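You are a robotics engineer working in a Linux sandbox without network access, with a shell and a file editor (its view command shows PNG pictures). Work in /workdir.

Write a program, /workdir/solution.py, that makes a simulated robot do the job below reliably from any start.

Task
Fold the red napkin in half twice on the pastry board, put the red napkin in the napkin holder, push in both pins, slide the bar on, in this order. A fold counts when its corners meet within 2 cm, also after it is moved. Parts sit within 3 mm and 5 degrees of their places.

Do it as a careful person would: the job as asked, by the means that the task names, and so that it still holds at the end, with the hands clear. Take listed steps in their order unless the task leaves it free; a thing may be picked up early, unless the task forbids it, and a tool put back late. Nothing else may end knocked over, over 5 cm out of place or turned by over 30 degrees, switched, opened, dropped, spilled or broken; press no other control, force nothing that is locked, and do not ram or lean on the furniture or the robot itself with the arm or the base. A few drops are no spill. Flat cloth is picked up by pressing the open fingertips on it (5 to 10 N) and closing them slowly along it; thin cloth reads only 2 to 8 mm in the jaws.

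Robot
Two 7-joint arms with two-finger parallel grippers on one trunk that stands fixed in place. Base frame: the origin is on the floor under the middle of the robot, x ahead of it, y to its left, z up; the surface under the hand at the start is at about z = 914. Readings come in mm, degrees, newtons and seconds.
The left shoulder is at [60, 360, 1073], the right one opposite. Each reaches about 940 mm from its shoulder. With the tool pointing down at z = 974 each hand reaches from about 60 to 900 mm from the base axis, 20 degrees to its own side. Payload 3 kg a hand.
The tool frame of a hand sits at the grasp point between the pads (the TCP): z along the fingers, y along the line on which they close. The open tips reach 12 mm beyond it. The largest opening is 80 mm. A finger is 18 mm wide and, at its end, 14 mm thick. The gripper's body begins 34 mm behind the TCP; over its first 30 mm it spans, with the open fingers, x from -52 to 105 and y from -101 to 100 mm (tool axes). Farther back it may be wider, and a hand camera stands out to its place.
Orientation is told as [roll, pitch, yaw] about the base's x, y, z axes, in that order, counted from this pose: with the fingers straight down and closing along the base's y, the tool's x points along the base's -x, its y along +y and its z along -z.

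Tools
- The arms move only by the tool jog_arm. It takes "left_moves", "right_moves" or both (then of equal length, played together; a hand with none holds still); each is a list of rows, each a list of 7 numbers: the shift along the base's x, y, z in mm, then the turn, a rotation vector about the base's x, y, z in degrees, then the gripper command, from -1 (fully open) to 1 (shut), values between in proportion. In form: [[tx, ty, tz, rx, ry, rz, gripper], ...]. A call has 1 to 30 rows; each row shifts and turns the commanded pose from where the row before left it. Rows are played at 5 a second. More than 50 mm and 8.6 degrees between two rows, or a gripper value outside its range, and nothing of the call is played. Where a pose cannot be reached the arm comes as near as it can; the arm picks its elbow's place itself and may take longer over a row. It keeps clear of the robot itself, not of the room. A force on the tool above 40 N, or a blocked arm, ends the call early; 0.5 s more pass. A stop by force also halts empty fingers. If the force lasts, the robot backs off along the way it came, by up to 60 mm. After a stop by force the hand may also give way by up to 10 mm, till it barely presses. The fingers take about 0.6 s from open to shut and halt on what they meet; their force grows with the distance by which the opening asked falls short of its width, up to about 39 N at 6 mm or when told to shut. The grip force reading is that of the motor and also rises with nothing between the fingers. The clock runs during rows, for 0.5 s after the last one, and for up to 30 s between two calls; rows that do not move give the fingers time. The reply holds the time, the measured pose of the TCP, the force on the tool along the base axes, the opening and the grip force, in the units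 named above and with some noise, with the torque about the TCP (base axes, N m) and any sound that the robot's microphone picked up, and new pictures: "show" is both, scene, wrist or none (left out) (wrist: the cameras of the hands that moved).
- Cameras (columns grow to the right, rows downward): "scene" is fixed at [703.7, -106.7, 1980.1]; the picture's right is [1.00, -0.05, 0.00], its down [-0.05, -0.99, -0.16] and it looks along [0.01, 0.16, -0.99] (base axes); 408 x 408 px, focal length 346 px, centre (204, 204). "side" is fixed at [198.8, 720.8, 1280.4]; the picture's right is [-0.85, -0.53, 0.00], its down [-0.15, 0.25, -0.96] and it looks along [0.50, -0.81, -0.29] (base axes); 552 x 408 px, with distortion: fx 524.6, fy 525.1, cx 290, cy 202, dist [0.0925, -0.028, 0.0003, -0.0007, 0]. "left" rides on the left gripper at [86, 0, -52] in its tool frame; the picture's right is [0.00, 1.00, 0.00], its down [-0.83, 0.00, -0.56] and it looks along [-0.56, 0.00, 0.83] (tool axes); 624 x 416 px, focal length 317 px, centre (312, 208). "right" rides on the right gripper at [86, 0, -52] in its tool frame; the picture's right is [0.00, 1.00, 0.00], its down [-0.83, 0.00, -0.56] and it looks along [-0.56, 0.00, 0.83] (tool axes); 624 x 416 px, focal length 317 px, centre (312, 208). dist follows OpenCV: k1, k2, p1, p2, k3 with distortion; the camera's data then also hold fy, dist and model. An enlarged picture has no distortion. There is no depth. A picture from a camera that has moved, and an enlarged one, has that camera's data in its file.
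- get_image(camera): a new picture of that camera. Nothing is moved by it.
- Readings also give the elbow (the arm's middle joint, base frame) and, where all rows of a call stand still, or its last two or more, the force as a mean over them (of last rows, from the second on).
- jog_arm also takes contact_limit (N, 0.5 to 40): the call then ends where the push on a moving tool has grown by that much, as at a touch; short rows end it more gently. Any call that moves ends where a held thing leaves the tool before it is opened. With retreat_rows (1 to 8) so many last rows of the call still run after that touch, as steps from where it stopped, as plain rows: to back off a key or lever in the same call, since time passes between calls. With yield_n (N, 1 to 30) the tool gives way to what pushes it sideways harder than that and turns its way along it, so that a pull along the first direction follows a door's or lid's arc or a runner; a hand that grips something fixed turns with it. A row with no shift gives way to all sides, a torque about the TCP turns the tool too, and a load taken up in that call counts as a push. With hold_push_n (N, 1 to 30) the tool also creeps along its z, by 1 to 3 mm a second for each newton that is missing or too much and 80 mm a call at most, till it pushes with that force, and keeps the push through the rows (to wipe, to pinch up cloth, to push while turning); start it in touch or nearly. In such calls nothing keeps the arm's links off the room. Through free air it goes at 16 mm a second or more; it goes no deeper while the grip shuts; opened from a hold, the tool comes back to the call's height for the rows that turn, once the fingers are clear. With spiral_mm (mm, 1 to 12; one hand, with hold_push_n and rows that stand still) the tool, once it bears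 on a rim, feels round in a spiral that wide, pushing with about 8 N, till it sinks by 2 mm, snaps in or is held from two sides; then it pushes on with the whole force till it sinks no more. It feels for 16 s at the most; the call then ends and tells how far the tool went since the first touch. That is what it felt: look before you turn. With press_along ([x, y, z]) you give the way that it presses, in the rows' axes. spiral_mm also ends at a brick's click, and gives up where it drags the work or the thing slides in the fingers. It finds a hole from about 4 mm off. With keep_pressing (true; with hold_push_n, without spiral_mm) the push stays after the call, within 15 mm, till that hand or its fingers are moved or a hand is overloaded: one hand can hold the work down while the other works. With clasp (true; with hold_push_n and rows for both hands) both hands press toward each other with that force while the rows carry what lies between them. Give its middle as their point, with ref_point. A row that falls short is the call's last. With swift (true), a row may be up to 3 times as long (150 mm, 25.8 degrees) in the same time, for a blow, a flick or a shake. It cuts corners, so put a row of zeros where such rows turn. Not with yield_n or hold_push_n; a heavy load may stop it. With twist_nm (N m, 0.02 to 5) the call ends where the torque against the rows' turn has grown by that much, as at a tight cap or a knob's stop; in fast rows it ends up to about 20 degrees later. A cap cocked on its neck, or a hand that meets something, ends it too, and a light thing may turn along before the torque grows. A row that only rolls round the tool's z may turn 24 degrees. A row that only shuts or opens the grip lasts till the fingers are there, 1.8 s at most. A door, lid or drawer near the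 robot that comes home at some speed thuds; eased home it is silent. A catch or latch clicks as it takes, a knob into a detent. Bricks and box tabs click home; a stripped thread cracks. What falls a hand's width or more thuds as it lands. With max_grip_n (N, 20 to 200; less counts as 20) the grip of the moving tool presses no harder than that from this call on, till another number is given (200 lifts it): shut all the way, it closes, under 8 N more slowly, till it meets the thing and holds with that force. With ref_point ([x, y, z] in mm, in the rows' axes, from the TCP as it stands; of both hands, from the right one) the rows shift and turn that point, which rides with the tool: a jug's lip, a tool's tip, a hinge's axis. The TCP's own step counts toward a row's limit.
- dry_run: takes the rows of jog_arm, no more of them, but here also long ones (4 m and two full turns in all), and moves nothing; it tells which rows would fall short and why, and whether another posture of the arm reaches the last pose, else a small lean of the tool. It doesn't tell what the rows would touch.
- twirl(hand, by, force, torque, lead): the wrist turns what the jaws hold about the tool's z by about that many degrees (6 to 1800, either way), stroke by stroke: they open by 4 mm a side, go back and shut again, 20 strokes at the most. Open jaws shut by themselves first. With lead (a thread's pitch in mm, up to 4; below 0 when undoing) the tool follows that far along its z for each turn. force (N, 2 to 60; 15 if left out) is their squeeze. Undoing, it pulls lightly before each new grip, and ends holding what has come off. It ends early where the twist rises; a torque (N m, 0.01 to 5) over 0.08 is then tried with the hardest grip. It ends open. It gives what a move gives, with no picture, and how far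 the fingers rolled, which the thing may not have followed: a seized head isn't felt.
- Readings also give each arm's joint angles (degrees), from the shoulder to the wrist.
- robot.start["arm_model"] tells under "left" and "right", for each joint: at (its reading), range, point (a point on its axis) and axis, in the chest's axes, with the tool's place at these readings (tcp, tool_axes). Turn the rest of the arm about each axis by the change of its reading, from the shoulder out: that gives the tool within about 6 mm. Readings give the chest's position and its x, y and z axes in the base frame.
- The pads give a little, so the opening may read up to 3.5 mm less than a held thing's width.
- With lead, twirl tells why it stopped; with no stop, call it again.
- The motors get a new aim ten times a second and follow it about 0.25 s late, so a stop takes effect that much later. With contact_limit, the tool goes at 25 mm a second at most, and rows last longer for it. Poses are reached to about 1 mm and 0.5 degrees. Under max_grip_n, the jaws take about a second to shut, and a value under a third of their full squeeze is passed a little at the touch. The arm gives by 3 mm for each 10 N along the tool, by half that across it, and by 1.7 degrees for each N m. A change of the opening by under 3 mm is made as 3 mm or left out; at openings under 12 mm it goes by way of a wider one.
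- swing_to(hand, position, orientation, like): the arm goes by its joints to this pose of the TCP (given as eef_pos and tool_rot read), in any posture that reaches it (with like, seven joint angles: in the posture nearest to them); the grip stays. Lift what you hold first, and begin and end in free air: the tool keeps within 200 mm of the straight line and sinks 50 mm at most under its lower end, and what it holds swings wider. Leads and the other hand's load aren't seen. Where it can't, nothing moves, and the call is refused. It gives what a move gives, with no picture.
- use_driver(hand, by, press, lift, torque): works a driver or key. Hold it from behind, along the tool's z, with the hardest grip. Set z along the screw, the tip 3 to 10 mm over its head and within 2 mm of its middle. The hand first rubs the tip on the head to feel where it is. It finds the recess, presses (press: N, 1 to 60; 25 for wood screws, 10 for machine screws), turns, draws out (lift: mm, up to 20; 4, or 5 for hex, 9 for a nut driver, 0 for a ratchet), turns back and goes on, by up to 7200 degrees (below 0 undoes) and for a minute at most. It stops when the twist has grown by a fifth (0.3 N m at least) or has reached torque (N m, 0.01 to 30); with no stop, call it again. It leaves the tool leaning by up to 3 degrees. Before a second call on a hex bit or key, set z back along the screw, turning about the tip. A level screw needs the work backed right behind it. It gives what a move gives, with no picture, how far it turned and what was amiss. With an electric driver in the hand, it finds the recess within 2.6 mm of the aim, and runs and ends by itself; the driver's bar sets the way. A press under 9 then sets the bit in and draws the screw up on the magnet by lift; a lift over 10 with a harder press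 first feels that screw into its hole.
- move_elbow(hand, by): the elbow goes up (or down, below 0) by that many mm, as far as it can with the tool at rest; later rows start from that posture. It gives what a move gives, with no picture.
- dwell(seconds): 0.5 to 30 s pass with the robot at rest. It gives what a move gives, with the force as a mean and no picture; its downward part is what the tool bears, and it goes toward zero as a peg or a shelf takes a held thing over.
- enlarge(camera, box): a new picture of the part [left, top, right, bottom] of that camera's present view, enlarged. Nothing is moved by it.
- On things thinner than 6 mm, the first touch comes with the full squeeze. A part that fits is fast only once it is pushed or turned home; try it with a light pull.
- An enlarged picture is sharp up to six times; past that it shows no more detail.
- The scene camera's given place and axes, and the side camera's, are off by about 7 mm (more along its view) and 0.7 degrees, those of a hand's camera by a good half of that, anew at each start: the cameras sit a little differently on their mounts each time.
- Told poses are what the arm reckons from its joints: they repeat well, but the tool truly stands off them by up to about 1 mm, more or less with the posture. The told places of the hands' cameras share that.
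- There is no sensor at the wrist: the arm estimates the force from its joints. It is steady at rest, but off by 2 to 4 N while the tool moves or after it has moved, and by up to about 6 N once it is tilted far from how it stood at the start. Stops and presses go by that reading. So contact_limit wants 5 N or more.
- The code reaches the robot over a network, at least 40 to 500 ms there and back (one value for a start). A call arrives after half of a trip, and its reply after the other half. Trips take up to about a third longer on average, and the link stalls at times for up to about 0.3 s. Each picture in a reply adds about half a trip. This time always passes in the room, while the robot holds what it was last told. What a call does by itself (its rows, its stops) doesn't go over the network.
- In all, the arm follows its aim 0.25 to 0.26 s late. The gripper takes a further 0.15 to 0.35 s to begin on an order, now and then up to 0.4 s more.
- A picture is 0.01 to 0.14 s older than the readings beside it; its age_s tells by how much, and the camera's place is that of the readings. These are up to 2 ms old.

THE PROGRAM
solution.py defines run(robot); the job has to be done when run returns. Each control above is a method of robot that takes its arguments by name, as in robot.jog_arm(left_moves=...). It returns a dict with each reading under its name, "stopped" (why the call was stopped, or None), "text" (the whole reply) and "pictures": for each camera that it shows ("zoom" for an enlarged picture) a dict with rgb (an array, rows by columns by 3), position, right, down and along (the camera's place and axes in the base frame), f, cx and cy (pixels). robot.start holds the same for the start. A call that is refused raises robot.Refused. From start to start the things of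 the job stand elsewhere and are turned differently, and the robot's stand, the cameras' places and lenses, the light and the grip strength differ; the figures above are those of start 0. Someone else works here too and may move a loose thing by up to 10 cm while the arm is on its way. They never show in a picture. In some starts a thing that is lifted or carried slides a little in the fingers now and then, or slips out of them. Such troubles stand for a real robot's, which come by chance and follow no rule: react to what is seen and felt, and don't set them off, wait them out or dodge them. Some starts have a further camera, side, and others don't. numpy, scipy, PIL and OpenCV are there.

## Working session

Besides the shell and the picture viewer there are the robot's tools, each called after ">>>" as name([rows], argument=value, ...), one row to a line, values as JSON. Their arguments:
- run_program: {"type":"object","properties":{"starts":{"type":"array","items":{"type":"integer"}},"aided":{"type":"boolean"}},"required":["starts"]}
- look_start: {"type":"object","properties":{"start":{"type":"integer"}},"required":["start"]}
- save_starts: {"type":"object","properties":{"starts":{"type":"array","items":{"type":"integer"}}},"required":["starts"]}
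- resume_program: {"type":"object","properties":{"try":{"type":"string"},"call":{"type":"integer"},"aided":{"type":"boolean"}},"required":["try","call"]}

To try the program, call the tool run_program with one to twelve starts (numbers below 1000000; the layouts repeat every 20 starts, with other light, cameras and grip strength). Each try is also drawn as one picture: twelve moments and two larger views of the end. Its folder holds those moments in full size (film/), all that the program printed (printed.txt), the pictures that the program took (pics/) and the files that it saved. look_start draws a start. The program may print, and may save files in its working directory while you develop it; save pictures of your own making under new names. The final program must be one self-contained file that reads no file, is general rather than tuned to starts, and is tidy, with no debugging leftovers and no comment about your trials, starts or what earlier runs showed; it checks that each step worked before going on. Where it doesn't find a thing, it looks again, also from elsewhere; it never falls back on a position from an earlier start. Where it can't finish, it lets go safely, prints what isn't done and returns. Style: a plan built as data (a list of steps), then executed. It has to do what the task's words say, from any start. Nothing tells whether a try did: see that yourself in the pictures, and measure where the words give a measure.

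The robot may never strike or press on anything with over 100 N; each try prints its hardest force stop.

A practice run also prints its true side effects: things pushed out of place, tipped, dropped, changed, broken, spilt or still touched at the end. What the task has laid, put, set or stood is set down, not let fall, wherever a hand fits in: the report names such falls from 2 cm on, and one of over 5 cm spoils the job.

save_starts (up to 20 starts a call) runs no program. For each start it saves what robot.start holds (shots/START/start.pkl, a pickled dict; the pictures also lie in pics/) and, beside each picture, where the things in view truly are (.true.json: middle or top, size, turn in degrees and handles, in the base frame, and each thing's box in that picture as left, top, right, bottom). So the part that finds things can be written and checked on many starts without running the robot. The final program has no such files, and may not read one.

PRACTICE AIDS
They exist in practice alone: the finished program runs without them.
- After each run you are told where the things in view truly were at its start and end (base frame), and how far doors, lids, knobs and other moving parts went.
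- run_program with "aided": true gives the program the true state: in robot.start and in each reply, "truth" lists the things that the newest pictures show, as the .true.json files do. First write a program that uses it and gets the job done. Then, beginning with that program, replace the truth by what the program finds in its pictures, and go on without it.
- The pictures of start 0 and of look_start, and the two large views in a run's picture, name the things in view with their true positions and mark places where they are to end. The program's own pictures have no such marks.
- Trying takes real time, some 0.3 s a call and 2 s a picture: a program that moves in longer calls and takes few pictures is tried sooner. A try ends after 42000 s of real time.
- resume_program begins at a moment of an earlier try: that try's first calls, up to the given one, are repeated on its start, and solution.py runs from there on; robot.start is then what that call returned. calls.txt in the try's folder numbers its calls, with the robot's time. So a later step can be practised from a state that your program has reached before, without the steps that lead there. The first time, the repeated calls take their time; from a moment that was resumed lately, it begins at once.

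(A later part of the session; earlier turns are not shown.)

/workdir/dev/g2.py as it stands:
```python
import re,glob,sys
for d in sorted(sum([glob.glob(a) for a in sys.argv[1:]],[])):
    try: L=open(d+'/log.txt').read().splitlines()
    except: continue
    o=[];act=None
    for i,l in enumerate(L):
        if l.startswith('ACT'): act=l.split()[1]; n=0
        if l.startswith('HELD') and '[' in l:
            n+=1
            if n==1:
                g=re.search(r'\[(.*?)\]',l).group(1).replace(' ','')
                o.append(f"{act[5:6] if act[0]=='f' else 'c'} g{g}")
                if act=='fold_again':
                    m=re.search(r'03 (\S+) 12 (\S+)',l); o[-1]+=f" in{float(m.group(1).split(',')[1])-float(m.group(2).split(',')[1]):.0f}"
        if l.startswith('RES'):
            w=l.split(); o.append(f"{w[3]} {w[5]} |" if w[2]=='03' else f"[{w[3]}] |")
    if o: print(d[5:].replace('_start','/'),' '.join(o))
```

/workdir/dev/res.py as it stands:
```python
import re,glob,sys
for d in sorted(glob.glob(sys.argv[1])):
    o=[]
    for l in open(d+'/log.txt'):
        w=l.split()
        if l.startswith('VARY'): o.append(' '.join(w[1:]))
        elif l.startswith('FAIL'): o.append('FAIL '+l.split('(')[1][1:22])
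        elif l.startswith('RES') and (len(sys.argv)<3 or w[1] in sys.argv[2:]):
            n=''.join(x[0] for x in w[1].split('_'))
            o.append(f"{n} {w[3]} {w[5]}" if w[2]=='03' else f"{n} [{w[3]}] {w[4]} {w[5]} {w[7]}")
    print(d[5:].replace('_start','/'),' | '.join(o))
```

>>> run_program(starts=[105,42,106,26,27,21,35,50,48,33,54,67], aided=true)

```text
start 105: the program ran to its end; ended at 125 s after 81 calls; force stops 0; side effects: none; picture: runs/057_start105/film.png
truly, at the start (base frame, mm): red napkin middle [722.0, 29.0, 928.0], its own corners [[573.0, 172.0, 927.0], [573.0, -108.0, 927.0], [869.0, -119.0, 927.0], [871.0, 175.0, 927.0]], 96% lying open; pastry board top [730.0, 24.0, 926.0], turned -93.0 degrees; napkin holder top [690.0, -300.0, 922.0], turned 0.0 degrees; weight bar middle [722.0, 313.0, 923.0], turned 5.0 degrees; brass pin middle [602.0, 401.0, 946.0], turned -60.0 degrees; brass pin middle [646.0, 426.0, 946.0], turned -60.0 degrees; bottle stopper middle [661.0, 253.0, 924.0], turned -174.0 degrees; pin block middle [624.0, 414.0, 924.0], turned 30.0 degrees; pastry board middle [730.0, 24.0, 920.0], turned -93.0 degrees; napkin holder middle [690.0, -300.0, 927.0], turned 0.0 degrees
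truly, at the end (base frame, mm): red napkin middle [693.0, -341.0, 925.0], its own corners [[763.0, -269.0, 925.0], [755.0, -267.0, 924.0], [770.0, -280.0, 923.0], [764.0, -268.0, 926.0]], 25% lying open; pastry board top [730.0, 24.0, 926.0], turned -93.0 degrees; napkin holder top [690.0, -336.0, 922.0], turned 0.0 degrees; weight bar middle [722.0, 313.0, 923.0], turned 5.0 degrees; brass pin middle [602.0, 401.0, 946.0], turned -60.0 degrees; brass pin middle [646.0, 426.0, 946.0], turned -60.0 degrees; napkin holder middle [690.0, -336.0, 927.0], turned 0.0 degrees; pin block middle [624.0, 414.0, 924.0], turned 30.0 degrees; bottle stopper middle [661.0, 253.0, 924.0], turned -174.0 degrees; cutlery drawer middle [736.0, -255.0, 786.0], slid to 0.0 (shut 0.0, open 380.0); towel drawer middle [737.0, 172.0, 787.0], slid to 0.0 (shut 0.0, open 380.0); pastry board middle [730.0, 24.0, 920.0], turned -93.0 degrees; wrap drawer middle [740.0, 527.0, 789.0], slid to 0.0 (shut 0.0, open 380.0); tea towel middle [960.0, 501.0, 917.0], its own corners [[793.0, 615.0, 915.0], [795.0, 611.0, 917.0], [802.0, 612.0, 918.0], [807.0, 612.0, 920.0]], 27% lying open
truly, parts that move: cutlery drawer slides from 0 (shut) to 380 (open) mm: 0 at the start, 0 to 0 on the way, 0 at the end; towel drawer slides from 0 (shut) to 380 (open) mm: 0 at the start, 0 to 0 on the way, 0 at the end; wrap drawer slides from 0 (shut) to 380 (open) mm: 0 at the start, 0 to 0 on the way, 0 at the end
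Done.

start 42: the program ran to its end; ended at 129 s after 81 calls; force stops 0; side effects: none; picture: runs/057_start42/film.png
truly, at the start (base frame, mm): red napkin middle [750.0, 35.0, 927.0], its own corners [[593.0, 166.0, 915.0], [612.0, -114.0, 927.0], [908.0, -101.0, 927.0], [887.0, 192.0, 926.0]], 97% lying open; pastry board top [792.0, 6.0, 926.0], turned -91.0 degrees; napkin holder top [690.0, -300.0, 922.0], turned 0.0 degrees; weight bar middle [701.0, 310.0, 923.0], turned 5.0 degrees; brass pin middle [705.0, 397.0, 946.0], turned -71.0 degrees; brass pin middle [752.0, 413.0, 946.0], turned -71.0 degrees; napkin holder middle [690.0, -300.0, 927.0], turned 0.0 degrees; pastry board middle [792.0, 6.0, 920.0], turned -91.0 degrees; bottle stopper middle [661.0, 253.0, 924.0], turned -174.0 degrees; cutlery drawer middle [736.0, -255.0, 786.0], slid to 0.0 (shut 0.0, open 380.0)
truly, at the end (base frame, mm): red napkin middle [692.0, -303.0, 924.0], its own corners [[762.0, -230.0, 925.0], [757.0, -231.0, 924.0], [767.0, -238.0, 923.0], [762.0, -230.0, 926.0]], 26% lying open; pastry board top [793.0, 6.0, 926.0], turned -91.0 degrees; napkin holder top [690.0, -300.0, 922.0], turned 0.0 degrees; weight bar middle [701.0, 310.0, 923.0], turned 5.0 degrees; brass pin middle [705.0, 397.0, 946.0], turned -71.0 degrees; brass pin middle [752.0, 413.0, 946.0], turned -71.0 degrees; napkin holder middle [690.0, -300.0, 927.0], turned 0.0 degrees; bottle stopper middle [661.0, 253.0, 924.0], turned -174.0 degrees; pin block middle [728.0, 405.0, 924.0], turned 19.0 degrees; cutlery drawer middle [736.0, -255.0, 786.0], slid to 0.0 (shut 0.0, open 380.0); towel drawer middle [737.0, 172.0, 787.0], slid to 0.0 (shut 0.0, open 380.0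); wrap drawer middle [740.0, 527.0, 789.0], slid to 0.0 (shut 0.0, open 380.0); pastry board middle [793.0, 6.0, 920.0], turned -91.0 degrees; paper towel holder middle [910.0, -780.0, 1093.0], turned 180.0 degrees; tea towel middle [960.0, 501.0, 917.0], its own corners [[793.0, 615.0, 915.0], [795.0, 611.0, 917.0], [802.0, 612.0, 918.0], [807.0, 612.0, 920.0]], 27% lying open; paper towel roll middle [910.0, -780.0, 1079.0], turned 180.0 degrees
truly, parts that move: cutlery drawer slides from 0 (shut) to 380 (open) mm: 0 at the start, 0 to 0 on the way, 0 at the end; towel drawer slides from 0 (shut) to 380 (open) mm: 0 at the start, 0 to 0 on the way, 0 at the end; wrap drawer slides from 0 (shut) to 380 (open) mm: 0 at the start, 0 to 0 on the way, 0 at the end
Done.

start 106: the program ran to its end; ended at 145 s after 84 calls; force stops 0; side effects: none; picture: runs/057_start106/film.png
truly, at the start (base frame, mm): red napkin middle [724.0, -9.0, 926.0], its own corners [[575.0, 132.0, 915.0], [579.0, -149.0, 915.0], [873.0, -154.0, 927.0], [870.0, 140.0, 927.0]], 97% lying open; pastry board top [807.0, -38.0, 926.0], turned -90.0 degrees; napkin holder top [690.0, -350.0, 922.0], turned 0.0 degrees; weight bar middle [669.0, 257.0, 923.0], turned 4.0 degrees; brass pin middle [705.0, 327.0, 946.0], turned -57.0 degrees; brass pin middle [747.0, 354.0, 946.0], turned -57.0 degrees; napkin holder middle [690.0, -350.0, 927.0], turned 0.0 degrees; bottle stopper middle [661.0, 203.0, 924.0], turned -174.0 degrees; pin block middle [726.0, 341.0, 924.0], turned 33.0 degrees; pastry board middle [807.0, -38.0, 920.0], turned -90.0 degrees; cutlery drawer middle [736.0, -305.0, 786.0], slid to 0.0 (shut 0.0, open 380.0)
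truly, at the end (base frame, mm): red napkin middle [692.0, -353.0, 925.0], its own corners [[762.0, -280.0, 925.0], [756.0, -280.0, 924.0], [766.0, -287.0, 923.0], [762.0, -280.0, 926.0]], 26% lying open; pastry board top [807.0, -38.0, 926.0], turned -90.0 degrees; napkin holder top [690.0, -350.0, 922.0], turned 0.0 degrees; weight bar middle [669.0, 257.0, 923.0], turned 4.0 degrees; brass pin middle [705.0, 327.0, 946.0], turned -57.0 degrees; brass pin middle [747.0, 354.0, 946.0], turned -57.0 degrees; napkin holder middle [690.0, -350.0, 927.0], turned 0.0 degrees; pin block middle [726.0, 341.0, 924.0], turned 33.0 degrees; bottle stopper middle [661.0, 203.0, 924.0], turned -174.0 degrees; cutlery drawer middle [736.0, -305.0, 786.0], slid to 0.0 (shut 0.0, open 380.0); wrap drawer middle [740.0, 477.0, 789.0], slid to 0.0 (shut 0.0, open 380.0); towel drawer middle [737.0, 122.0, 787.0], slid to 0.0 (shut 0.0, open 380.0); tea towel middle [960.0, 451.0, 917.0], its own corners [[793.0, 565.0, 915.0], [795.0, 561.0, 917.0], [802.0, 562.0, 918.0], [807.0, 562.0, 920.0]], 27% lying open; pastry board middle [807.0, -38.0, 920.0], turned -90.0 degrees
truly, parts that move: cutlery drawer slides from 0 (shut) to 380 (open) mm: 0 at the start, 0 to 0 on the way, 0 at the end; towel drawer slides from 0 (shut) to 380 (open) mm: 0 at the start, 0 to 0 on the way, 0 at the end; wrap drawer slides from 0 (shut) to 380 (open) mm: 0 at the start, 0 to 0 on the way, 0 at the end
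Done.

start 26: the program ran to its end; ended at 103 s after 83 calls; force stops 0; side effects: none; picture: runs/057_start26/film.png
truly, at the start (base frame, mm): red napkin middle [724.0, -9.0, 926.0], its own corners [[575.0, 132.0, 915.0], [579.0, -149.0, 915.0], [873.0, -154.0, 927.0], [870.0, 140.0, 927.0]], 97% lying open; pastry board top [807.0, -38.0, 926.0], turned -90.0 degrees; napkin holder top [690.0, -350.0, 922.0], turned 0.0 degrees; weight bar middle [669.0, 257.0, 923.0], turned 4.0 degrees; brass pin middle [705.0, 327.0, 946.0], turned -57.0 degrees; brass pin middle [747.0, 354.0, 946.0], turned -57.0 degrees; bottle stopper middle [661.0, 203.0, 924.0], turned -174.0 degrees; napkin holder middle [690.0, -350.0, 927.0], turned 0.0 degrees; pin block middle [726.0, 341.0, 924.0], turned 33.0 degrees; pastry board middle [807.0, -38.0, 920.0], turned -90.0 degrees; cutlery drawer middle [736.0, -305.0, 786.0], slid to 0.0 (shut 0.0, open 380.0)
truly, at the end (base frame, mm): red napkin middle [692.0, -354.0, 925.0], its own corners [[762.0, -281.0, 925.0], [757.0, -282.0, 924.0], [767.0, -288.0, 923.0], [761.0, -281.0, 926.0]], 26% lying open; pastry board top [807.0, -38.0, 926.0], turned -90.0 degrees; napkin holder top [690.0, -350.0, 922.0], turned 0.0 degrees; weight bar middle [669.0, 257.0, 923.0], turned 4.0 degrees; brass pin middle [705.0, 327.0, 946.0], turned -57.0 degrees; brass pin middle [747.0, 354.0, 946.0], turned -57.0 degrees; napkin holder middle [690.0, -350.0, 927.0], turned 0.0 degrees; pin block middle [726.0, 341.0, 924.0], turned 33.0 degrees; bottle stopper middle [661.0, 203.0, 924.0], turned -174.0 degrees; cutlery drawer middle [736.0, -305.0, 786.0], slid to 0.0 (shut 0.0, open 380.0); wrap drawer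 middle [740.0, 477.0, 789.0], slid to 0.0 (shut 0.0, open 380.0); towel drawer middle [737.0, 122.0, 787.0], slid to 0.0 (shut 0.0, open 380.0); tea towel middle [960.0, 451.0, 917.0], its own corners [[793.0, 565.0, 915.0], [795.0, 561.0, 917.0], [802.0, 562.0, 918.0], [807.0, 562.0, 920.0]], 27% lying open; paper towel holder middle [910.0, -830.0, 1093.0], turned 180.0 degrees; paper towel roll middle [910.0, -830.0, 1079.0], turned 180.0 degrees; pastry board middle [807.0, -38.0, 920.0], turned -90.0 degrees
truly, parts that move: cutlery drawer slides from 0 (shut) to 380 (open) mm: 0 at the start, 0 to 0 on the way, 0 at the end; towel drawer slides from 0 (shut) to 380 (open) mm: 0 at the start, 0 to 0 on the way, 0 at the end; wrap drawer slides from 0 (shut) to 380 (open) mm: 0 at the start, 0 to 0 on the way, 0 at the end
Done.

start 27: the program ran to its end; ended at 99 s after 73 calls; force stops 0; side effects: none; picture: runs/057_start27/film.png
truly, at the start (base frame, mm): red napkin middle [752.0, -31.0, 927.0], its own corners [[602.0, 110.0, 920.0], [606.0, -171.0, 927.0], [902.0, -176.0, 927.0], [898.0, 118.0, 927.0]], 98% lying open; pastry board top [784.0, -22.0, 926.0], turned -93.0 degrees; napkin holder top [690.0, -350.0, 922.0], turned 0.0 degrees; weight bar middle [572.0, 313.0, 923.0], turned 88.0 degrees; brass pin middle [673.0, 274.0, 946.0], turned -74.0 degrees; brass pin middle [721.0, 288.0, 946.0], turned -74.0 degrees; bottle stopper middle [661.0, 203.0, 924.0], turned -174.0 degrees; pin block middle [697.0, 281.0, 924.0], turned 16.0 degrees; napkin holder middle [690.0, -350.0, 927.0], turned 0.0 degrees
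truly, at the end (base frame, mm): red napkin middle [694.0, -61.0, 933.0], its own corners [[648.0, 76.0, 927.0], [648.0, -90.0, 927.0], [778.0, -22.0, 928.0], [776.0, -18.0, 929.0]], 35% lying open; pastry board top [784.0, -22.0, 926.0], turned -93.0 degrees; napkin holder top [690.0, -350.0, 922.0], turned 0.0 degrees; weight bar middle [572.0, 313.0, 923.0], turned 88.0 degrees; brass pin middle [673.0, 274.0, 946.0], turned -74.0 degrees; brass pin middle [721.0, 288.0, 946.0], turned -74.0 degrees; bottle stopper middle [661.0, 203.0, 924.0], turned -174.0 degrees; pastry board middle [784.0, -22.0, 920.0], turned -93.0 degrees; pin block middle [697.0, 281.0, 924.0], turned 16.0 degrees; napkin holder middle [690.0, -350.0, 927.0], turned 0.0 degrees; towel drawer middle [737.0, 122.0, 787.0], slid to 0.0 (shut 0.0, open 380.0); cutlery drawer middle [736.0, -305.0, 786.0], slid to 0.0 (shut 0.0, open 380.0)
truly, parts that move: cutlery drawer slides from 0 (shut) to 380 (open) mm: 0 at the start, 0 to 0 on the way, 0 at the end; towel drawer slides from 0 (shut) to 380 (open) mm: 0 at the start, 0 to 0 on the way, 0 at the end; wrap drawer slides from 0 (shut) to 380 (open) mm: 0 at the start, 0 to 0 on the way, 0 at the end
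fold the napkin in half again: the napkin does not lie folded in half
fold the napkin in half again: the napkin does not lie folded in half
Not done: fold the napkin in half again; put the napkin in the holder; s

start 21: the program ran to its end; ended at 118 s after 80 calls; force stops 0; side effects: none; picture: runs/057_start21/film.png
truly, at the start (base frame, mm): red napkin middle [717.0, -50.0, 925.0], its own corners [[574.0, 98.0, 915.0], [568.0, -184.0, 915.0], [860.0, -201.0, 927.0], [869.0, 93.0, 927.0]], 97% lying open; pastry board top [807.0, -32.0, 926.0], turned -87.0 degrees; napkin holder top [690.0, -350.0, 922.0], turned 0.0 degrees; weight bar middle [697.0, 270.0, 923.0], turned 7.0 degrees; brass pin middle [674.0, 371.0, 946.0], turned -110.0 degrees; brass pin middle [721.0, 354.0, 946.0], turned -110.0 degrees; bottle stopper middle [661.0, 203.0, 924.0], turned -174.0 degrees; pin block middle [697.0, 363.0, 924.0], turned -20.0 degrees; napkin holder middle [690.0, -350.0, 927.0], turned 0.0 degrees; pastry board middle [807.0, -32.0, 920.0], turned -87.0 degrees; towel drawer middle [737.0, 122.0, 787.0], slid to 0.0 (shut 0.0, open 380.0); cutlery drawer middle [736.0, -305.0, 786.0], slid to 0.0 (shut 0.0, open 380.0)
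truly, at the end (base frame, mm): red napkin middle [692.0, -383.0, 924.0], its own corners [[763.0, -311.0, 925.0], [758.0, -312.0, 924.0], [765.0, -317.0, 923.0], [763.0, -310.0, 926.0]], 25% lying open; pastry board top [807.0, -32.0, 926.0], turned -87.0 degrees; napkin holder top [690.0, -382.0, 922.0], turned 0.0 degrees; weight bar middle [697.0, 270.0, 923.0], turned 7.0 degrees; brass pin middle [674.0, 371.0, 946.0], turned -110.0 degrees; brass pin middle [721.0, 354.0, 946.0], turned -110.0 degrees; napkin holder middle [690.0, -382.0, 927.0], turned 0.0 degrees; pin block middle [697.0, 363.0, 924.0], turned -20.0 degrees; bottle stopper middle [661.0, 203.0, 924.0], turned -174.0 degrees; tea towel middle [960.0, 451.0, 917.0], its own corners [[793.0, 565.0, 915.0], [795.0, 561.0, 917.0], [802.0, 562.0, 918.0], [807.0, 562.0, 920.0]], 27% lying open; pastry board middle [807.0, -32.0, 920.0], turned -87.0 degrees
truly, parts that move: towel drawer slides from 0 (shut) to 380 (open) mm: 0 at the start, 0 to 0 on the way, 0 at the end; cutlery drawer slides from 0 (shut) to 380 (open) mm: 0 at the start, 0 to 0 on the way, 0 at the end; wrap drawer slides from 0 (shut) to 380 (open) mm: 0 at the start, 0 to 0 on the way, 0 at the end
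Done.

start 35: the program ran to its end; ended at 100 s after 82 calls; force stops 0; side effects: none; picture: runs/057_start35/film.png
truly, at the start (base frame, mm): red napkin middle [731.0, 3.0, 928.0], its own corners [[590.0, 155.0, 927.0], [574.0, -126.0, 927.0], [869.0, -153.0, 927.0], [888.0, 140.0, 927.0]], 97% lying open; pastry board top [754.0, 20.0, 926.0], turned -90.0 degrees; napkin holder top [690.0, -300.0, 922.0], turned 0.0 degrees; weight bar middle [713.0, 332.0, 923.0], turned -2.0 degrees; brass pin middle [668.0, 390.0, 946.0], turned -91.0 degrees; brass pin middle [718.0, 389.0, 946.0], turned -91.0 degrees; napkin holder middle [690.0, -300.0, 927.0], turned 0.0 degrees; bottle stopper middle [661.0, 253.0, 924.0], turned -174.0 degrees; pastry board middle [754.0, 20.0, 920.0], turned -90.0 degrees; pin block middle [693.0, 390.0, 924.0], turned -1.0 degrees; cutlery drawer middle [736.0, -255.0, 786.0], slid to 0.0 (shut 0.0, open 380.0); towel drawer middle [737.0, 172.0, 787.0], slid to 0.0 (shut 0.0, open 380.0)
truly, at the end (base frame, mm): red napkin middle [692.0, -318.0, 924.0], its own corners [[762.0, -245.0, 925.0], [756.0, -245.0, 924.0], [765.0, -252.0, 923.0], [762.0, -245.0, 926.0]], 26% lying open; pastry board top [754.0, 20.0, 926.0], turned -90.0 degrees; napkin holder top [689.0, -315.0, 922.0], turned 0.0 degrees; weight bar middle [713.0, 332.0, 923.0], turned -2.0 degrees; brass pin middle [668.0, 390.0, 946.0], turned -91.0 degrees; brass pin middle [718.0, 389.0, 946.0], turned -91.0 degrees; napkin holder middle [689.0, -315.0, 927.0], turned 0.0 degrees; bottle stopper middle [661.0, 253.0, 924.0], turned -174.0 degrees; pin block middle [693.0, 390.0, 924.0], turned -1.0 degrees; cutlery drawer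 middle [736.0, -255.0, 786.0], slid to 0.0 (shut 0.0, open 380.0); towel drawer middle [737.0, 172.0, 787.0], slid to 0.0 (shut 0.0, open 380.0); wrap drawer middle [740.0, 527.0, 789.0], slid to 0.0 (shut 0.0, open 380.0); pastry board middle [754.0, 20.0, 920.0], turned -90.0 degrees; tea towel middle [960.0, 501.0, 917.0], its own corners [[793.0, 615.0, 915.0], [795.0, 611.0, 917.0], [802.0, 612.0, 918.0], [807.0, 612.0, 920.0]], 27% lying open
truly, parts that move: cutlery drawer slides from 0 (shut) to 380 (open) mm: 0 at the start, 0 to 0 on the way, 0 at the end; towel drawer slides from 0 (shut) to 380 (open) mm: 0 at the start, 0 to 0 on the way, 0 at the end; wrap drawer slides from 0 (shut) to 380 (open) mm: 0 at the start, 0 to 0 on the way, 0 at the end
Done.

start 50: the program ran to its end; ended at 98 s after 78 calls; force stops 0; side effects: none; picture: runs/057_start50/film.png
truly, at the start (base frame, mm): red napkin middle [727.0, 42.0, 928.0], its own corners [[573.0, 181.0, 927.0], [582.0, -100.0, 927.0], [879.0, -100.0, 927.0], [871.0, 193.0, 927.0]], 98% lying open; pastry board top [730.0, 17.0, 926.0], turned -88.0 degrees; napkin holder top [690.0, -300.0, 922.0], turned 0.0 degrees; weight bar middle [749.0, 328.0, 923.0], turned 0.0 degrees; brass pin middle [622.0, 393.0, 946.0], turned -83.0 degrees; brass pin middle [671.0, 399.0, 946.0], turned -83.0 degrees; pin block middle [647.0, 396.0, 924.0], turned 7.0 degrees; bottle stopper middle [661.0, 254.0, 924.0], turned -174.0 degrees; pastry board middle [730.0, 17.0, 920.0], turned -88.0 degrees; wrap drawer middle [740.0, 527.0, 789.0], slid to 0.0 (shut 0.0, open 380.0); napkin holder middle [690.0, -300.0, 927.0], turned 0.0 degrees; towel drawer middle [737.0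, 172.0, 787.0], slid to 0.0 (shut 0.0, open 380.0)
truly, at the end (base frame, mm): red napkin middle [691.0, -330.0, 924.0], its own corners [[761.0, -257.0, 925.0], [757.0, -259.0, 924.0], [765.0, -263.0, 923.0], [760.0, -256.0, 926.0]], 26% lying open; pastry board top [730.0, 17.0, 926.0], turned -88.0 degrees; napkin holder top [690.0, -331.0, 922.0], turned 0.0 degrees; weight bar middle [749.0, 328.0, 923.0], turned 0.0 degrees; brass pin middle [622.0, 393.0, 946.0], turned -83.0 degrees; brass pin middle [671.0, 399.0, 946.0], turned -83.0 degrees; napkin holder middle [690.0, -331.0, 927.0], turned 0.0 degrees; pin block middle [647.0, 396.0, 924.0], turned 7.0 degrees; bottle stopper middle [661.0, 254.0, 924.0], turned -174.0 degrees; cutlery drawer middle [736.0, -255.0, 786.0], slid to 0.0 (shut 0.0, open 380.0); towel drawer middle [737.0, 172.0, 787.0], slid to 0.0 (shut 0.0, open 380.0); pastry board middle [730.0, 17.0, 920.0], turned -88.0 degrees; wrap drawer middle [740.0, 527.0, 789.0], slid to 0.0 (shut 0.0, open 380.0); tea towel middle [960.0, 502.0, 917.0], its own corners [[793.0, 616.0, 915.0], [795.0, 611.0, 917.0], [802.0, 612.0, 918.0], [806.0, 612.0, 920.0]], 27% lying open; paper towel holder middle [910.0, -780.0, 1093.0], turned -180.0 degrees
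truly, parts that move: wrap drawer slides from 0 (shut) to 380 (open) mm: 0 at the start, 0 to 0 on the way, 0 at the end; towel drawer slides from 0 (shut) to 380 (open) mm: 0 at the start, 0 to 0 on the way, 0 at the end; cutlery drawer slides from 0 (shut) to 380 (open) mm: 0 at the start, 0 to 0 on the way, 0 at the end
Done.

start 48: the program ran to its end; ended at 129 s after 80 calls; force stops 0; side effects: none; picture: runs/057_start48/film.png
truly, at the start (base frame, mm): red napkin middle [757.0, 6.0, 927.0], its own corners [[610.0, 152.0, 927.0], [606.0, -129.0, 924.0], [901.0, -144.0, 927.0], [908.0, 149.0, 927.0]], 98% lying open; pastry board top [794.0, 11.0, 926.0], turned -88.0 degrees; napkin holder top [690.0, -300.0, 922.0], turned 0.0 degrees; weight bar middle [708.0, 317.0, 923.0], turned 4.0 degrees; brass pin middle [576.0, 423.0, 946.0], turned -117.0 degrees; brass pin middle [621.0, 401.0, 946.0], turned -117.0 degrees; bottle stopper middle [661.0, 253.0, 924.0], turned -174.0 degrees; pin block middle [598.0, 412.0, 924.0], turned -27.0 degrees; napkin holder middle [690.0, -300.0, 927.0], turned 0.0 degrees; pastry board middle [794.0, 11.0, 920.0], turned -88.0 degrees; cutlery drawer middle [736.0, -255.0, 786.0], slid to 0.0 (shut 0.0, open 380.0)
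truly, at the end (base frame, mm): red napkin middle [691.0, -332.0, 925.0], its own corners [[762.0, -259.0, 925.0], [754.0, -260.0, 924.0], [763.0, -264.0, 923.0], [761.0, -258.0, 926.0]], 25% lying open; pastry board top [795.0, 11.0, 926.0], turned -88.0 degrees; napkin holder top [689.0, -332.0, 922.0], turned 0.0 degrees; weight bar middle [708.0, 317.0, 923.0], turned 4.0 degrees; brass pin middle [576.0, 423.0, 946.0], turned -117.0 degrees; brass pin middle [621.0, 401.0, 946.0], turned -117.0 degrees; napkin holder middle [689.0, -332.0, 927.0], turned 0.0 degrees; pin block middle [598.0, 412.0, 924.0], turned -27.0 degrees; bottle stopper middle [661.0, 253.0, 924.0], turned -174.0 degrees; cutlery drawer middle [736.0, -255.0, 786.0], slid to 0.0 (shut 0.0, open 380.0); towel drawer middle [737.0, 172.0, 787.0], slid to 0.0 (shut 0.0, open 380.0); wrap drawer middle [740.0, 527.0, 789.0], slid to 0.0 (shut 0.0, open 380.0); pastry board middle [795.0, 11.0, 920.0], turned -88.0 degrees; tea towel middle [960.0, 501.0, 917.0], its own corners [[793.0, 615.0, 915.0], [795.0, 611.0, 917.0], [802.0, 612.0, 918.0], [807.0, 612.0, 920.0]], 27% lying open
truly, parts that move: cutlery drawer slides from 0 (shut) to 380 (open) mm: 0 at the start, 0 to 0 on the way, 0 at the end; towel drawer slides from 0 (shut) to 380 (open) mm: 0 at the start, 0 to 0 on the way, 0 at the end; wrap drawer slides from 0 (shut) to 380 (open) mm: 0 at the start, 0 to 0 on the way, 0 at the end
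Done.

start 33: the program ran to its end; ended at 117 s after 78 calls; force stops 0; side effects: none; picture: runs/057_start33/film.png
truly, at the start (base frame, mm): red napkin middle [744.0, -12.0, 928.0], its own corners [[596.0, 133.0, 927.0], [593.0, -148.0, 927.0], [889.0, -161.0, 927.0], [894.0, 132.0, 927.0]], 99% lying open; pastry board top [763.0, -20.0, 926.0], turned -87.0 degrees; napkin holder top [690.0, -350.0, 922.0], turned 0.0 degrees; weight bar middle [701.0, 270.0, 923.0], turned 5.0 degrees; brass pin middle [646.0, 379.0, 946.0], turned -100.0 degrees; brass pin middle [696.0, 371.0, 946.0], turned -100.0 degrees; bottle stopper middle [661.0, 203.0, 924.0], turned -174.0 degrees; pin block middle [671.0, 375.0, 924.0], turned -10.0 degrees; napkin holder middle [690.0, -350.0, 927.0], turned 0.0 degrees; pastry board middle [763.0, -20.0, 920.0], turned -87.0 degrees
truly, at the end (base frame, mm): red napkin middle [692.0, -353.0, 924.0], its own corners [[763.0, -280.0, 925.0], [758.0, -281.0, 924.0], [766.0, -285.0, 923.0], [763.0, -280.0, 926.0]], 26% lying open; pastry board top [764.0, -20.0, 926.0], turned -87.0 degrees; napkin holder top [690.0, -350.0, 922.0], turned 0.0 degrees; weight bar middle [701.0, 270.0, 923.0], turned 5.0 degrees; brass pin middle [646.0, 379.0, 946.0], turned -100.0 degrees; brass pin middle [696.0, 371.0, 946.0], turned -100.0 degrees; napkin holder middle [690.0, -350.0, 927.0], turned 0.0 degrees; pin block middle [671.0, 375.0, 924.0], turned -10.0 degrees; bottle stopper middle [661.0, 203.0, 924.0], turned -174.0 degrees; tea towel middle [960.0, 451.0, 917.0], its own corners [[793.0, 565.0, 915.0], [795.0, 561.0, 917.0], [802.0, 562.0, 918.0], [807.0, 562.0, 920.0]], 27% lying open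; pastry board middle [764.0, -20.0, 920.0], turned -87.0 degrees; paper towel holder middle [910.0, -830.0, 1093.0], turned 180.0 degrees; paper towel roll middle [910.0, -830.0, 1079.0], turned 180.0 degrees
truly, parts that move: towel drawer slides from 0 (shut) to 380 (open) mm: 0 at the start, 0 to 0 on the way, 0 at the end; cutlery drawer slides from 0 (shut) to 380 (open) mm: 0 at the start, 0 to 0 on the way, 0 at the end; wrap drawer slides from 0 (shut) to 380 (open) mm: 0 at the start, 0 to 0 on the way, 0 at the end
Done.

start 54: the program ran to its end; ended at 104 s after 80 calls; force stops 0; side effects: none; picture: runs/057_start54/film.png
truly, at the start (base frame, mm): red napkin middle [747.0, -16.0, 926.0], its own corners [[592.0, 119.0, 915.0], [615.0, -165.0, 915.0], [903.0, -152.0, 927.0], [886.0, 140.0, 927.0]], 96% lying open; pastry board top [817.0, -31.0, 926.0], turned -89.0 degrees; napkin holder top [690.0, -350.0, 922.0], turned 0.0 degrees; weight bar middle [666.0, 273.0, 923.0], turned 1.0 degrees; brass pin middle [682.0, 367.0, 946.0], turned -108.0 degrees; brass pin middle [730.0, 351.0, 946.0], turned -108.0 degrees; napkin holder middle [690.0, -350.0, 927.0], turned 0.0 degrees; pin block middle [706.0, 359.0, 924.0], turned -18.0 degrees; bottle stopper middle [661.0, 203.0, 924.0], turned -174.0 degrees; pastry board middle [817.0, -31.0, 920.0], turned -89.0 degrees; cutlery drawer middle [736.0, -305.0, 786.0], slid to 0.0 (shut 0.0, open 380.0)
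truly, at the end (base frame, mm): red napkin middle [695.0, -389.0, 925.0], its own corners [[769.0, -319.0, 925.0], [761.0, -318.0, 924.0], [775.0, -331.0, 923.0], [768.0, -317.0, 926.0]], 27% lying open; pastry board top [817.0, -31.0, 926.0], turned -89.0 degrees; napkin holder top [690.0, -384.0, 922.0], turned 0.0 degrees; weight bar middle [666.0, 273.0, 923.0], turned 1.0 degrees; brass pin middle [682.0, 367.0, 946.0], turned -108.0 degrees; brass pin middle [730.0, 351.0, 946.0], turned -108.0 degrees; napkin holder middle [690.0, -384.0, 927.0], turned 0.0 degrees; pin block middle [706.0, 359.0, 924.0], turned -18.0 degrees; bottle stopper middle [661.0, 203.0, 924.0], turned -174.0 degrees; cutlery drawer middle [736.0, -305.0, 786.0], slid to 0.0 (shut 0.0, open 380.0); wrap drawer middle [740.0, 477.0, 789.0], slid to 0.0 (shut 0.0, open 380.0); towel drawer middle [737.0, 122.0, 787.0], slid to 0.0 (shut 0.0, open 380.0); tea towel middle [960.0, 451.0, 917.0], its own corners [[793.0, 565.0, 915.0], [795.0, 561.0, 917.0], [802.0, 562.0, 918.0], [807.0, 562.0, 920.0]], 27% lying open
truly, parts that move: cutlery drawer slides from 0 (shut) to 380 (open) mm: 0 at the start, 0 to 0 on the way, 0 at the end; towel drawer slides from 0 (shut) to 380 (open) mm: 0 at the start, 0 to 0 on the way, 0 at the end; wrap drawer slides from 0 (shut) to 380 (open) mm: 0 at the start, 0 to 0 on the way, 0 at the end
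Done.

start 67: the program ran to its end; ended at 120 s after 80 calls; force stops 0; side effects: none; picture: runs/057_start67/film.png
truly, at the start (base frame, mm): red napkin middle [752.0, -31.0, 927.0], its own corners [[602.0, 110.0, 920.0], [606.0, -171.0, 927.0], [902.0, -176.0, 927.0], [898.0, 118.0, 927.0]], 98% lying open; pastry board top [784.0, -22.0, 926.0], turned -93.0 degrees; napkin holder top [690.0, -350.0, 922.0], turned 0.0 degrees; weight bar middle [572.0, 313.0, 923.0], turned 88.0 degrees; brass pin middle [673.0, 274.0, 946.0], turned -74.0 degrees; brass pin middle [721.0, 288.0, 946.0], turned -74.0 degrees; napkin holder middle [690.0, -350.0, 927.0], turned 0.0 degrees; bottle stopper middle [661.0, 203.0, 924.0], turned -174.0 degrees; pin block middle [697.0, 281.0, 924.0], turned 16.0 degrees; pastry board middle [784.0, -22.0, 920.0], turned -93.0 degrees; cutlery drawer middle [736.0, -305.0, 786.0], slid to 0.0 (shut 0.0, open 380.0)
truly, at the end (base frame, mm): red napkin middle [693.0, -354.0, 924.0], its own corners [[764.0, -282.0, 925.0], [760.0, -283.0, 924.0], [767.0, -288.0, 923.0], [763.0, -281.0, 926.0]], 26% lying open; pastry board top [784.0, -22.0, 926.0], turned -93.0 degrees; napkin holder top [690.0, -350.0, 922.0], turned 0.0 degrees; weight bar middle [572.0, 313.0, 923.0], turned 88.0 degrees; brass pin middle [673.0, 274.0, 946.0], turned -74.0 degrees; brass pin middle [721.0, 288.0, 946.0], turned -74.0 degrees; napkin holder middle [690.0, -350.0, 927.0], turned 0.0 degrees; pin block middle [697.0, 281.0, 924.0], turned 16.0 degrees; bottle stopper middle [661.0, 203.0, 924.0], turned -174.0 degrees; cutlery drawer middle [736.0, -305.0, 786.0], slid to 0.0 (shut 0.0, open 380.0); wrap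 drawer middle [740.0, 477.0, 789.0], slid to 0.0 (shut 0.0, open 380.0); towel drawer middle [737.0, 122.0, 787.0], slid to 0.0 (shut 0.0, open 380.0); tea towel middle [960.0, 451.0, 917.0], its own corners [[793.0, 565.0, 915.0], [795.0, 561.0, 917.0], [802.0, 562.0, 918.0], [807.0, 562.0, 920.0]], 27% lying open; pastry board middle [784.0, -22.0, 920.0], turned -93.0 degrees
truly, parts that move: cutlery drawer slides from 0 (shut) to 380 (open) mm: 0 at the start, 0 to 0 on the way, 0 at the end; towel drawer slides from 0 (shut) to 380 (open) mm: 0 at the start, 0 to 0 on the way, 0 at the end; wrap drawer slides from 0 (shut) to 380 (open) mm: 0 at the start, 0 to 0 on the way, 0 at the end
Done.
```

```bash
cd /workdir; python3 dev/res.py 'runs/057*' | cut -c1-200; python3 dev/g2.py 'runs/057*' | cut -c1-130
```

```text
057/105 0 | fo -4,1,0 -4,3,0 | fa [26] -9,18,0 -16,20,0 -8,20,1 | cn [21] -8,12,2 -15,14,1 -7,13,3 | sf [20] -7,11,2 -15,13,1 -6,12,3
057/106 10 | fo -4,1,0 -4,1,0 | fa [15] -7,8,2 -13,7,1 -8,11,2 | cn [12] -4,7,2 -10,7,1 -4,9,3 | sf [12] -4,7,2 -10,7,1 -4,7,3
057/21 0 | fo -3,1,0 -4,3,0 | fa [12] -4,6,2 -11,5,1 -6,9,2 | cn [9] -2,6,2 -7,5,1 -2,7,3 | sf [9] -2,6,2 -7,5,1 -2,7,3
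057/26 10 | fo -3,0,0 -4,2,0 | fa [14] -7,7,2 -12,6,1 -9,10,2 | cn [12] -5,7,2 -10,6,1 -6,9,3 | sf [12] -5,7,2 -10,6,1 -6,7,3
057/27 0 | fo -35,17,0 1,18,0 | fa -128,94,-2 -130,-68,-1 | FAIL the napkin does not l | fa -128,94,-2 -130,-68,-1 | FAIL the napkin does not l | fa -128,94,-2 -130,-68,-1
057/33 0 | fo -3,1,0 -5,2,0 | fa [12] -4,8,2 -10,6,1 -5,10,3 | cn [10] -3,6,2 -9,5,1 -4,7,3 | sf [9] -3,5,2 -8,4,1 -3,5,3
057/35 0 | fo -3,2,0 -4,2,0 | fa [15] -6,9,2 -12,9,1 -7,12,2 | cn [12] -4,7,2 -10,7,1 -4,8,3 | sf [11] -3,7,2 -9,7,1 -3,7,3
057/42 10 | fo -3,1,0 -5,1,0 | fa [16] -9,11,2 -14,8,1 -10,12,3 | cn [12] -5,8,2 -10,7,1 -5,9,3 | sf [12] -5,8,2 -10,7,1 -5,8,3
057/48 10 | fo -3,1,0 -4,3,0 | fa [13] -4,6,2 -12,4,1 -5,8,2 | cn [11] -2,4,2 -10,4,1 -3,6,3 | sf [10] -1,5,2 -9,4,1 -2,6,3
057/50 10 | fo -2,1,0 -3,3,0 | fa [13] -6,8,2 -10,7,1 -7,10,3 | cn [9] -4,6,2 -8,4,1 -4,7,3 | sf [9] -4,6,2 -8,4,1 -5,7,3
057/54 10 | fo -4,1,-1 -4,2,0 | fa [19] -8,10,2 -17,8,1 -11,13,2 | cn [18] -6,12,2 -14,12,1 -6,14,3 | sf [19] -6,12,2 -14,13,1 -7,14,3
057/67 0 | fo -3,1,0 -4,3,0 | fa [13] -6,7,2 -10,6,1 -7,10,3 | cn [9] -4,6,2 -7,5,1 -4,8,3 | sf [9] -3,6,2 -7,5,1 -4,7,3
057/105 o g2.0,2.1 -4,1,0 -4,3,0 | a g2.9 in-19 [26] | c g3.0 [21] | [20] |
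057/106 o g2.0,2.0 -4,1,0 -4,1,0 | a g4.0 in-16 [15] | c g4.8 [12] | [12] |
057/21 o g2.0,2.0 -3,1,0 -4,3,0 | a g2.8 in-17 [12] | c g5.0 [9] | [9] |
057/26 o g2.0,2.0 -3,0,0 -4,2,0 | a g3.1 in-19 [14] | c g3.1 [12] | [12] |
057/27 o g1.8,1.9 -35,17,0 1,18,0 | a g1.8 in226 -128,94,-2 -130,-68,-1 | -128,94,-2 -130,-68,-1 | -128,94,-2 -130,-68,-1 |
057/33 o g2.0,2.0 -3,1,0 -5,2,0 | a g4.0 in-14 [12] | c g4.6 [10] | [9] |
057/35 o g2.1,2.1 -3,2,0 -4,2,0 | a g3.1 in-20 [15] | c g3.4 [12] | [11] |
057/42 o g2.0,2.0 -3,1,0 -5,1,0 | a g4.6 in-14 [16] | c g3.3 [12] | [12] |
057/48 o g2.1,2.1 -3,1,0 -4,3,0 | a g4.5 in-16 [13] | c g5.2 [11] | [10] |
057/50 o g1.8,1.9 -2,1,0 -3,3,0 | a g2.9 in-20 [13] | c g3.0 [9] | [9] |
057/54 o g2.0,1.8 -4,1,-1 -4,2,0 | a g3.6 in-15 [19] | c g2.9 [18] | [19] |
057/67 o g2.0,2.0 -3,1,0 -4,3,0 | a g4.2 in-20 [13] | c g2.6 [9] | [9] |
```

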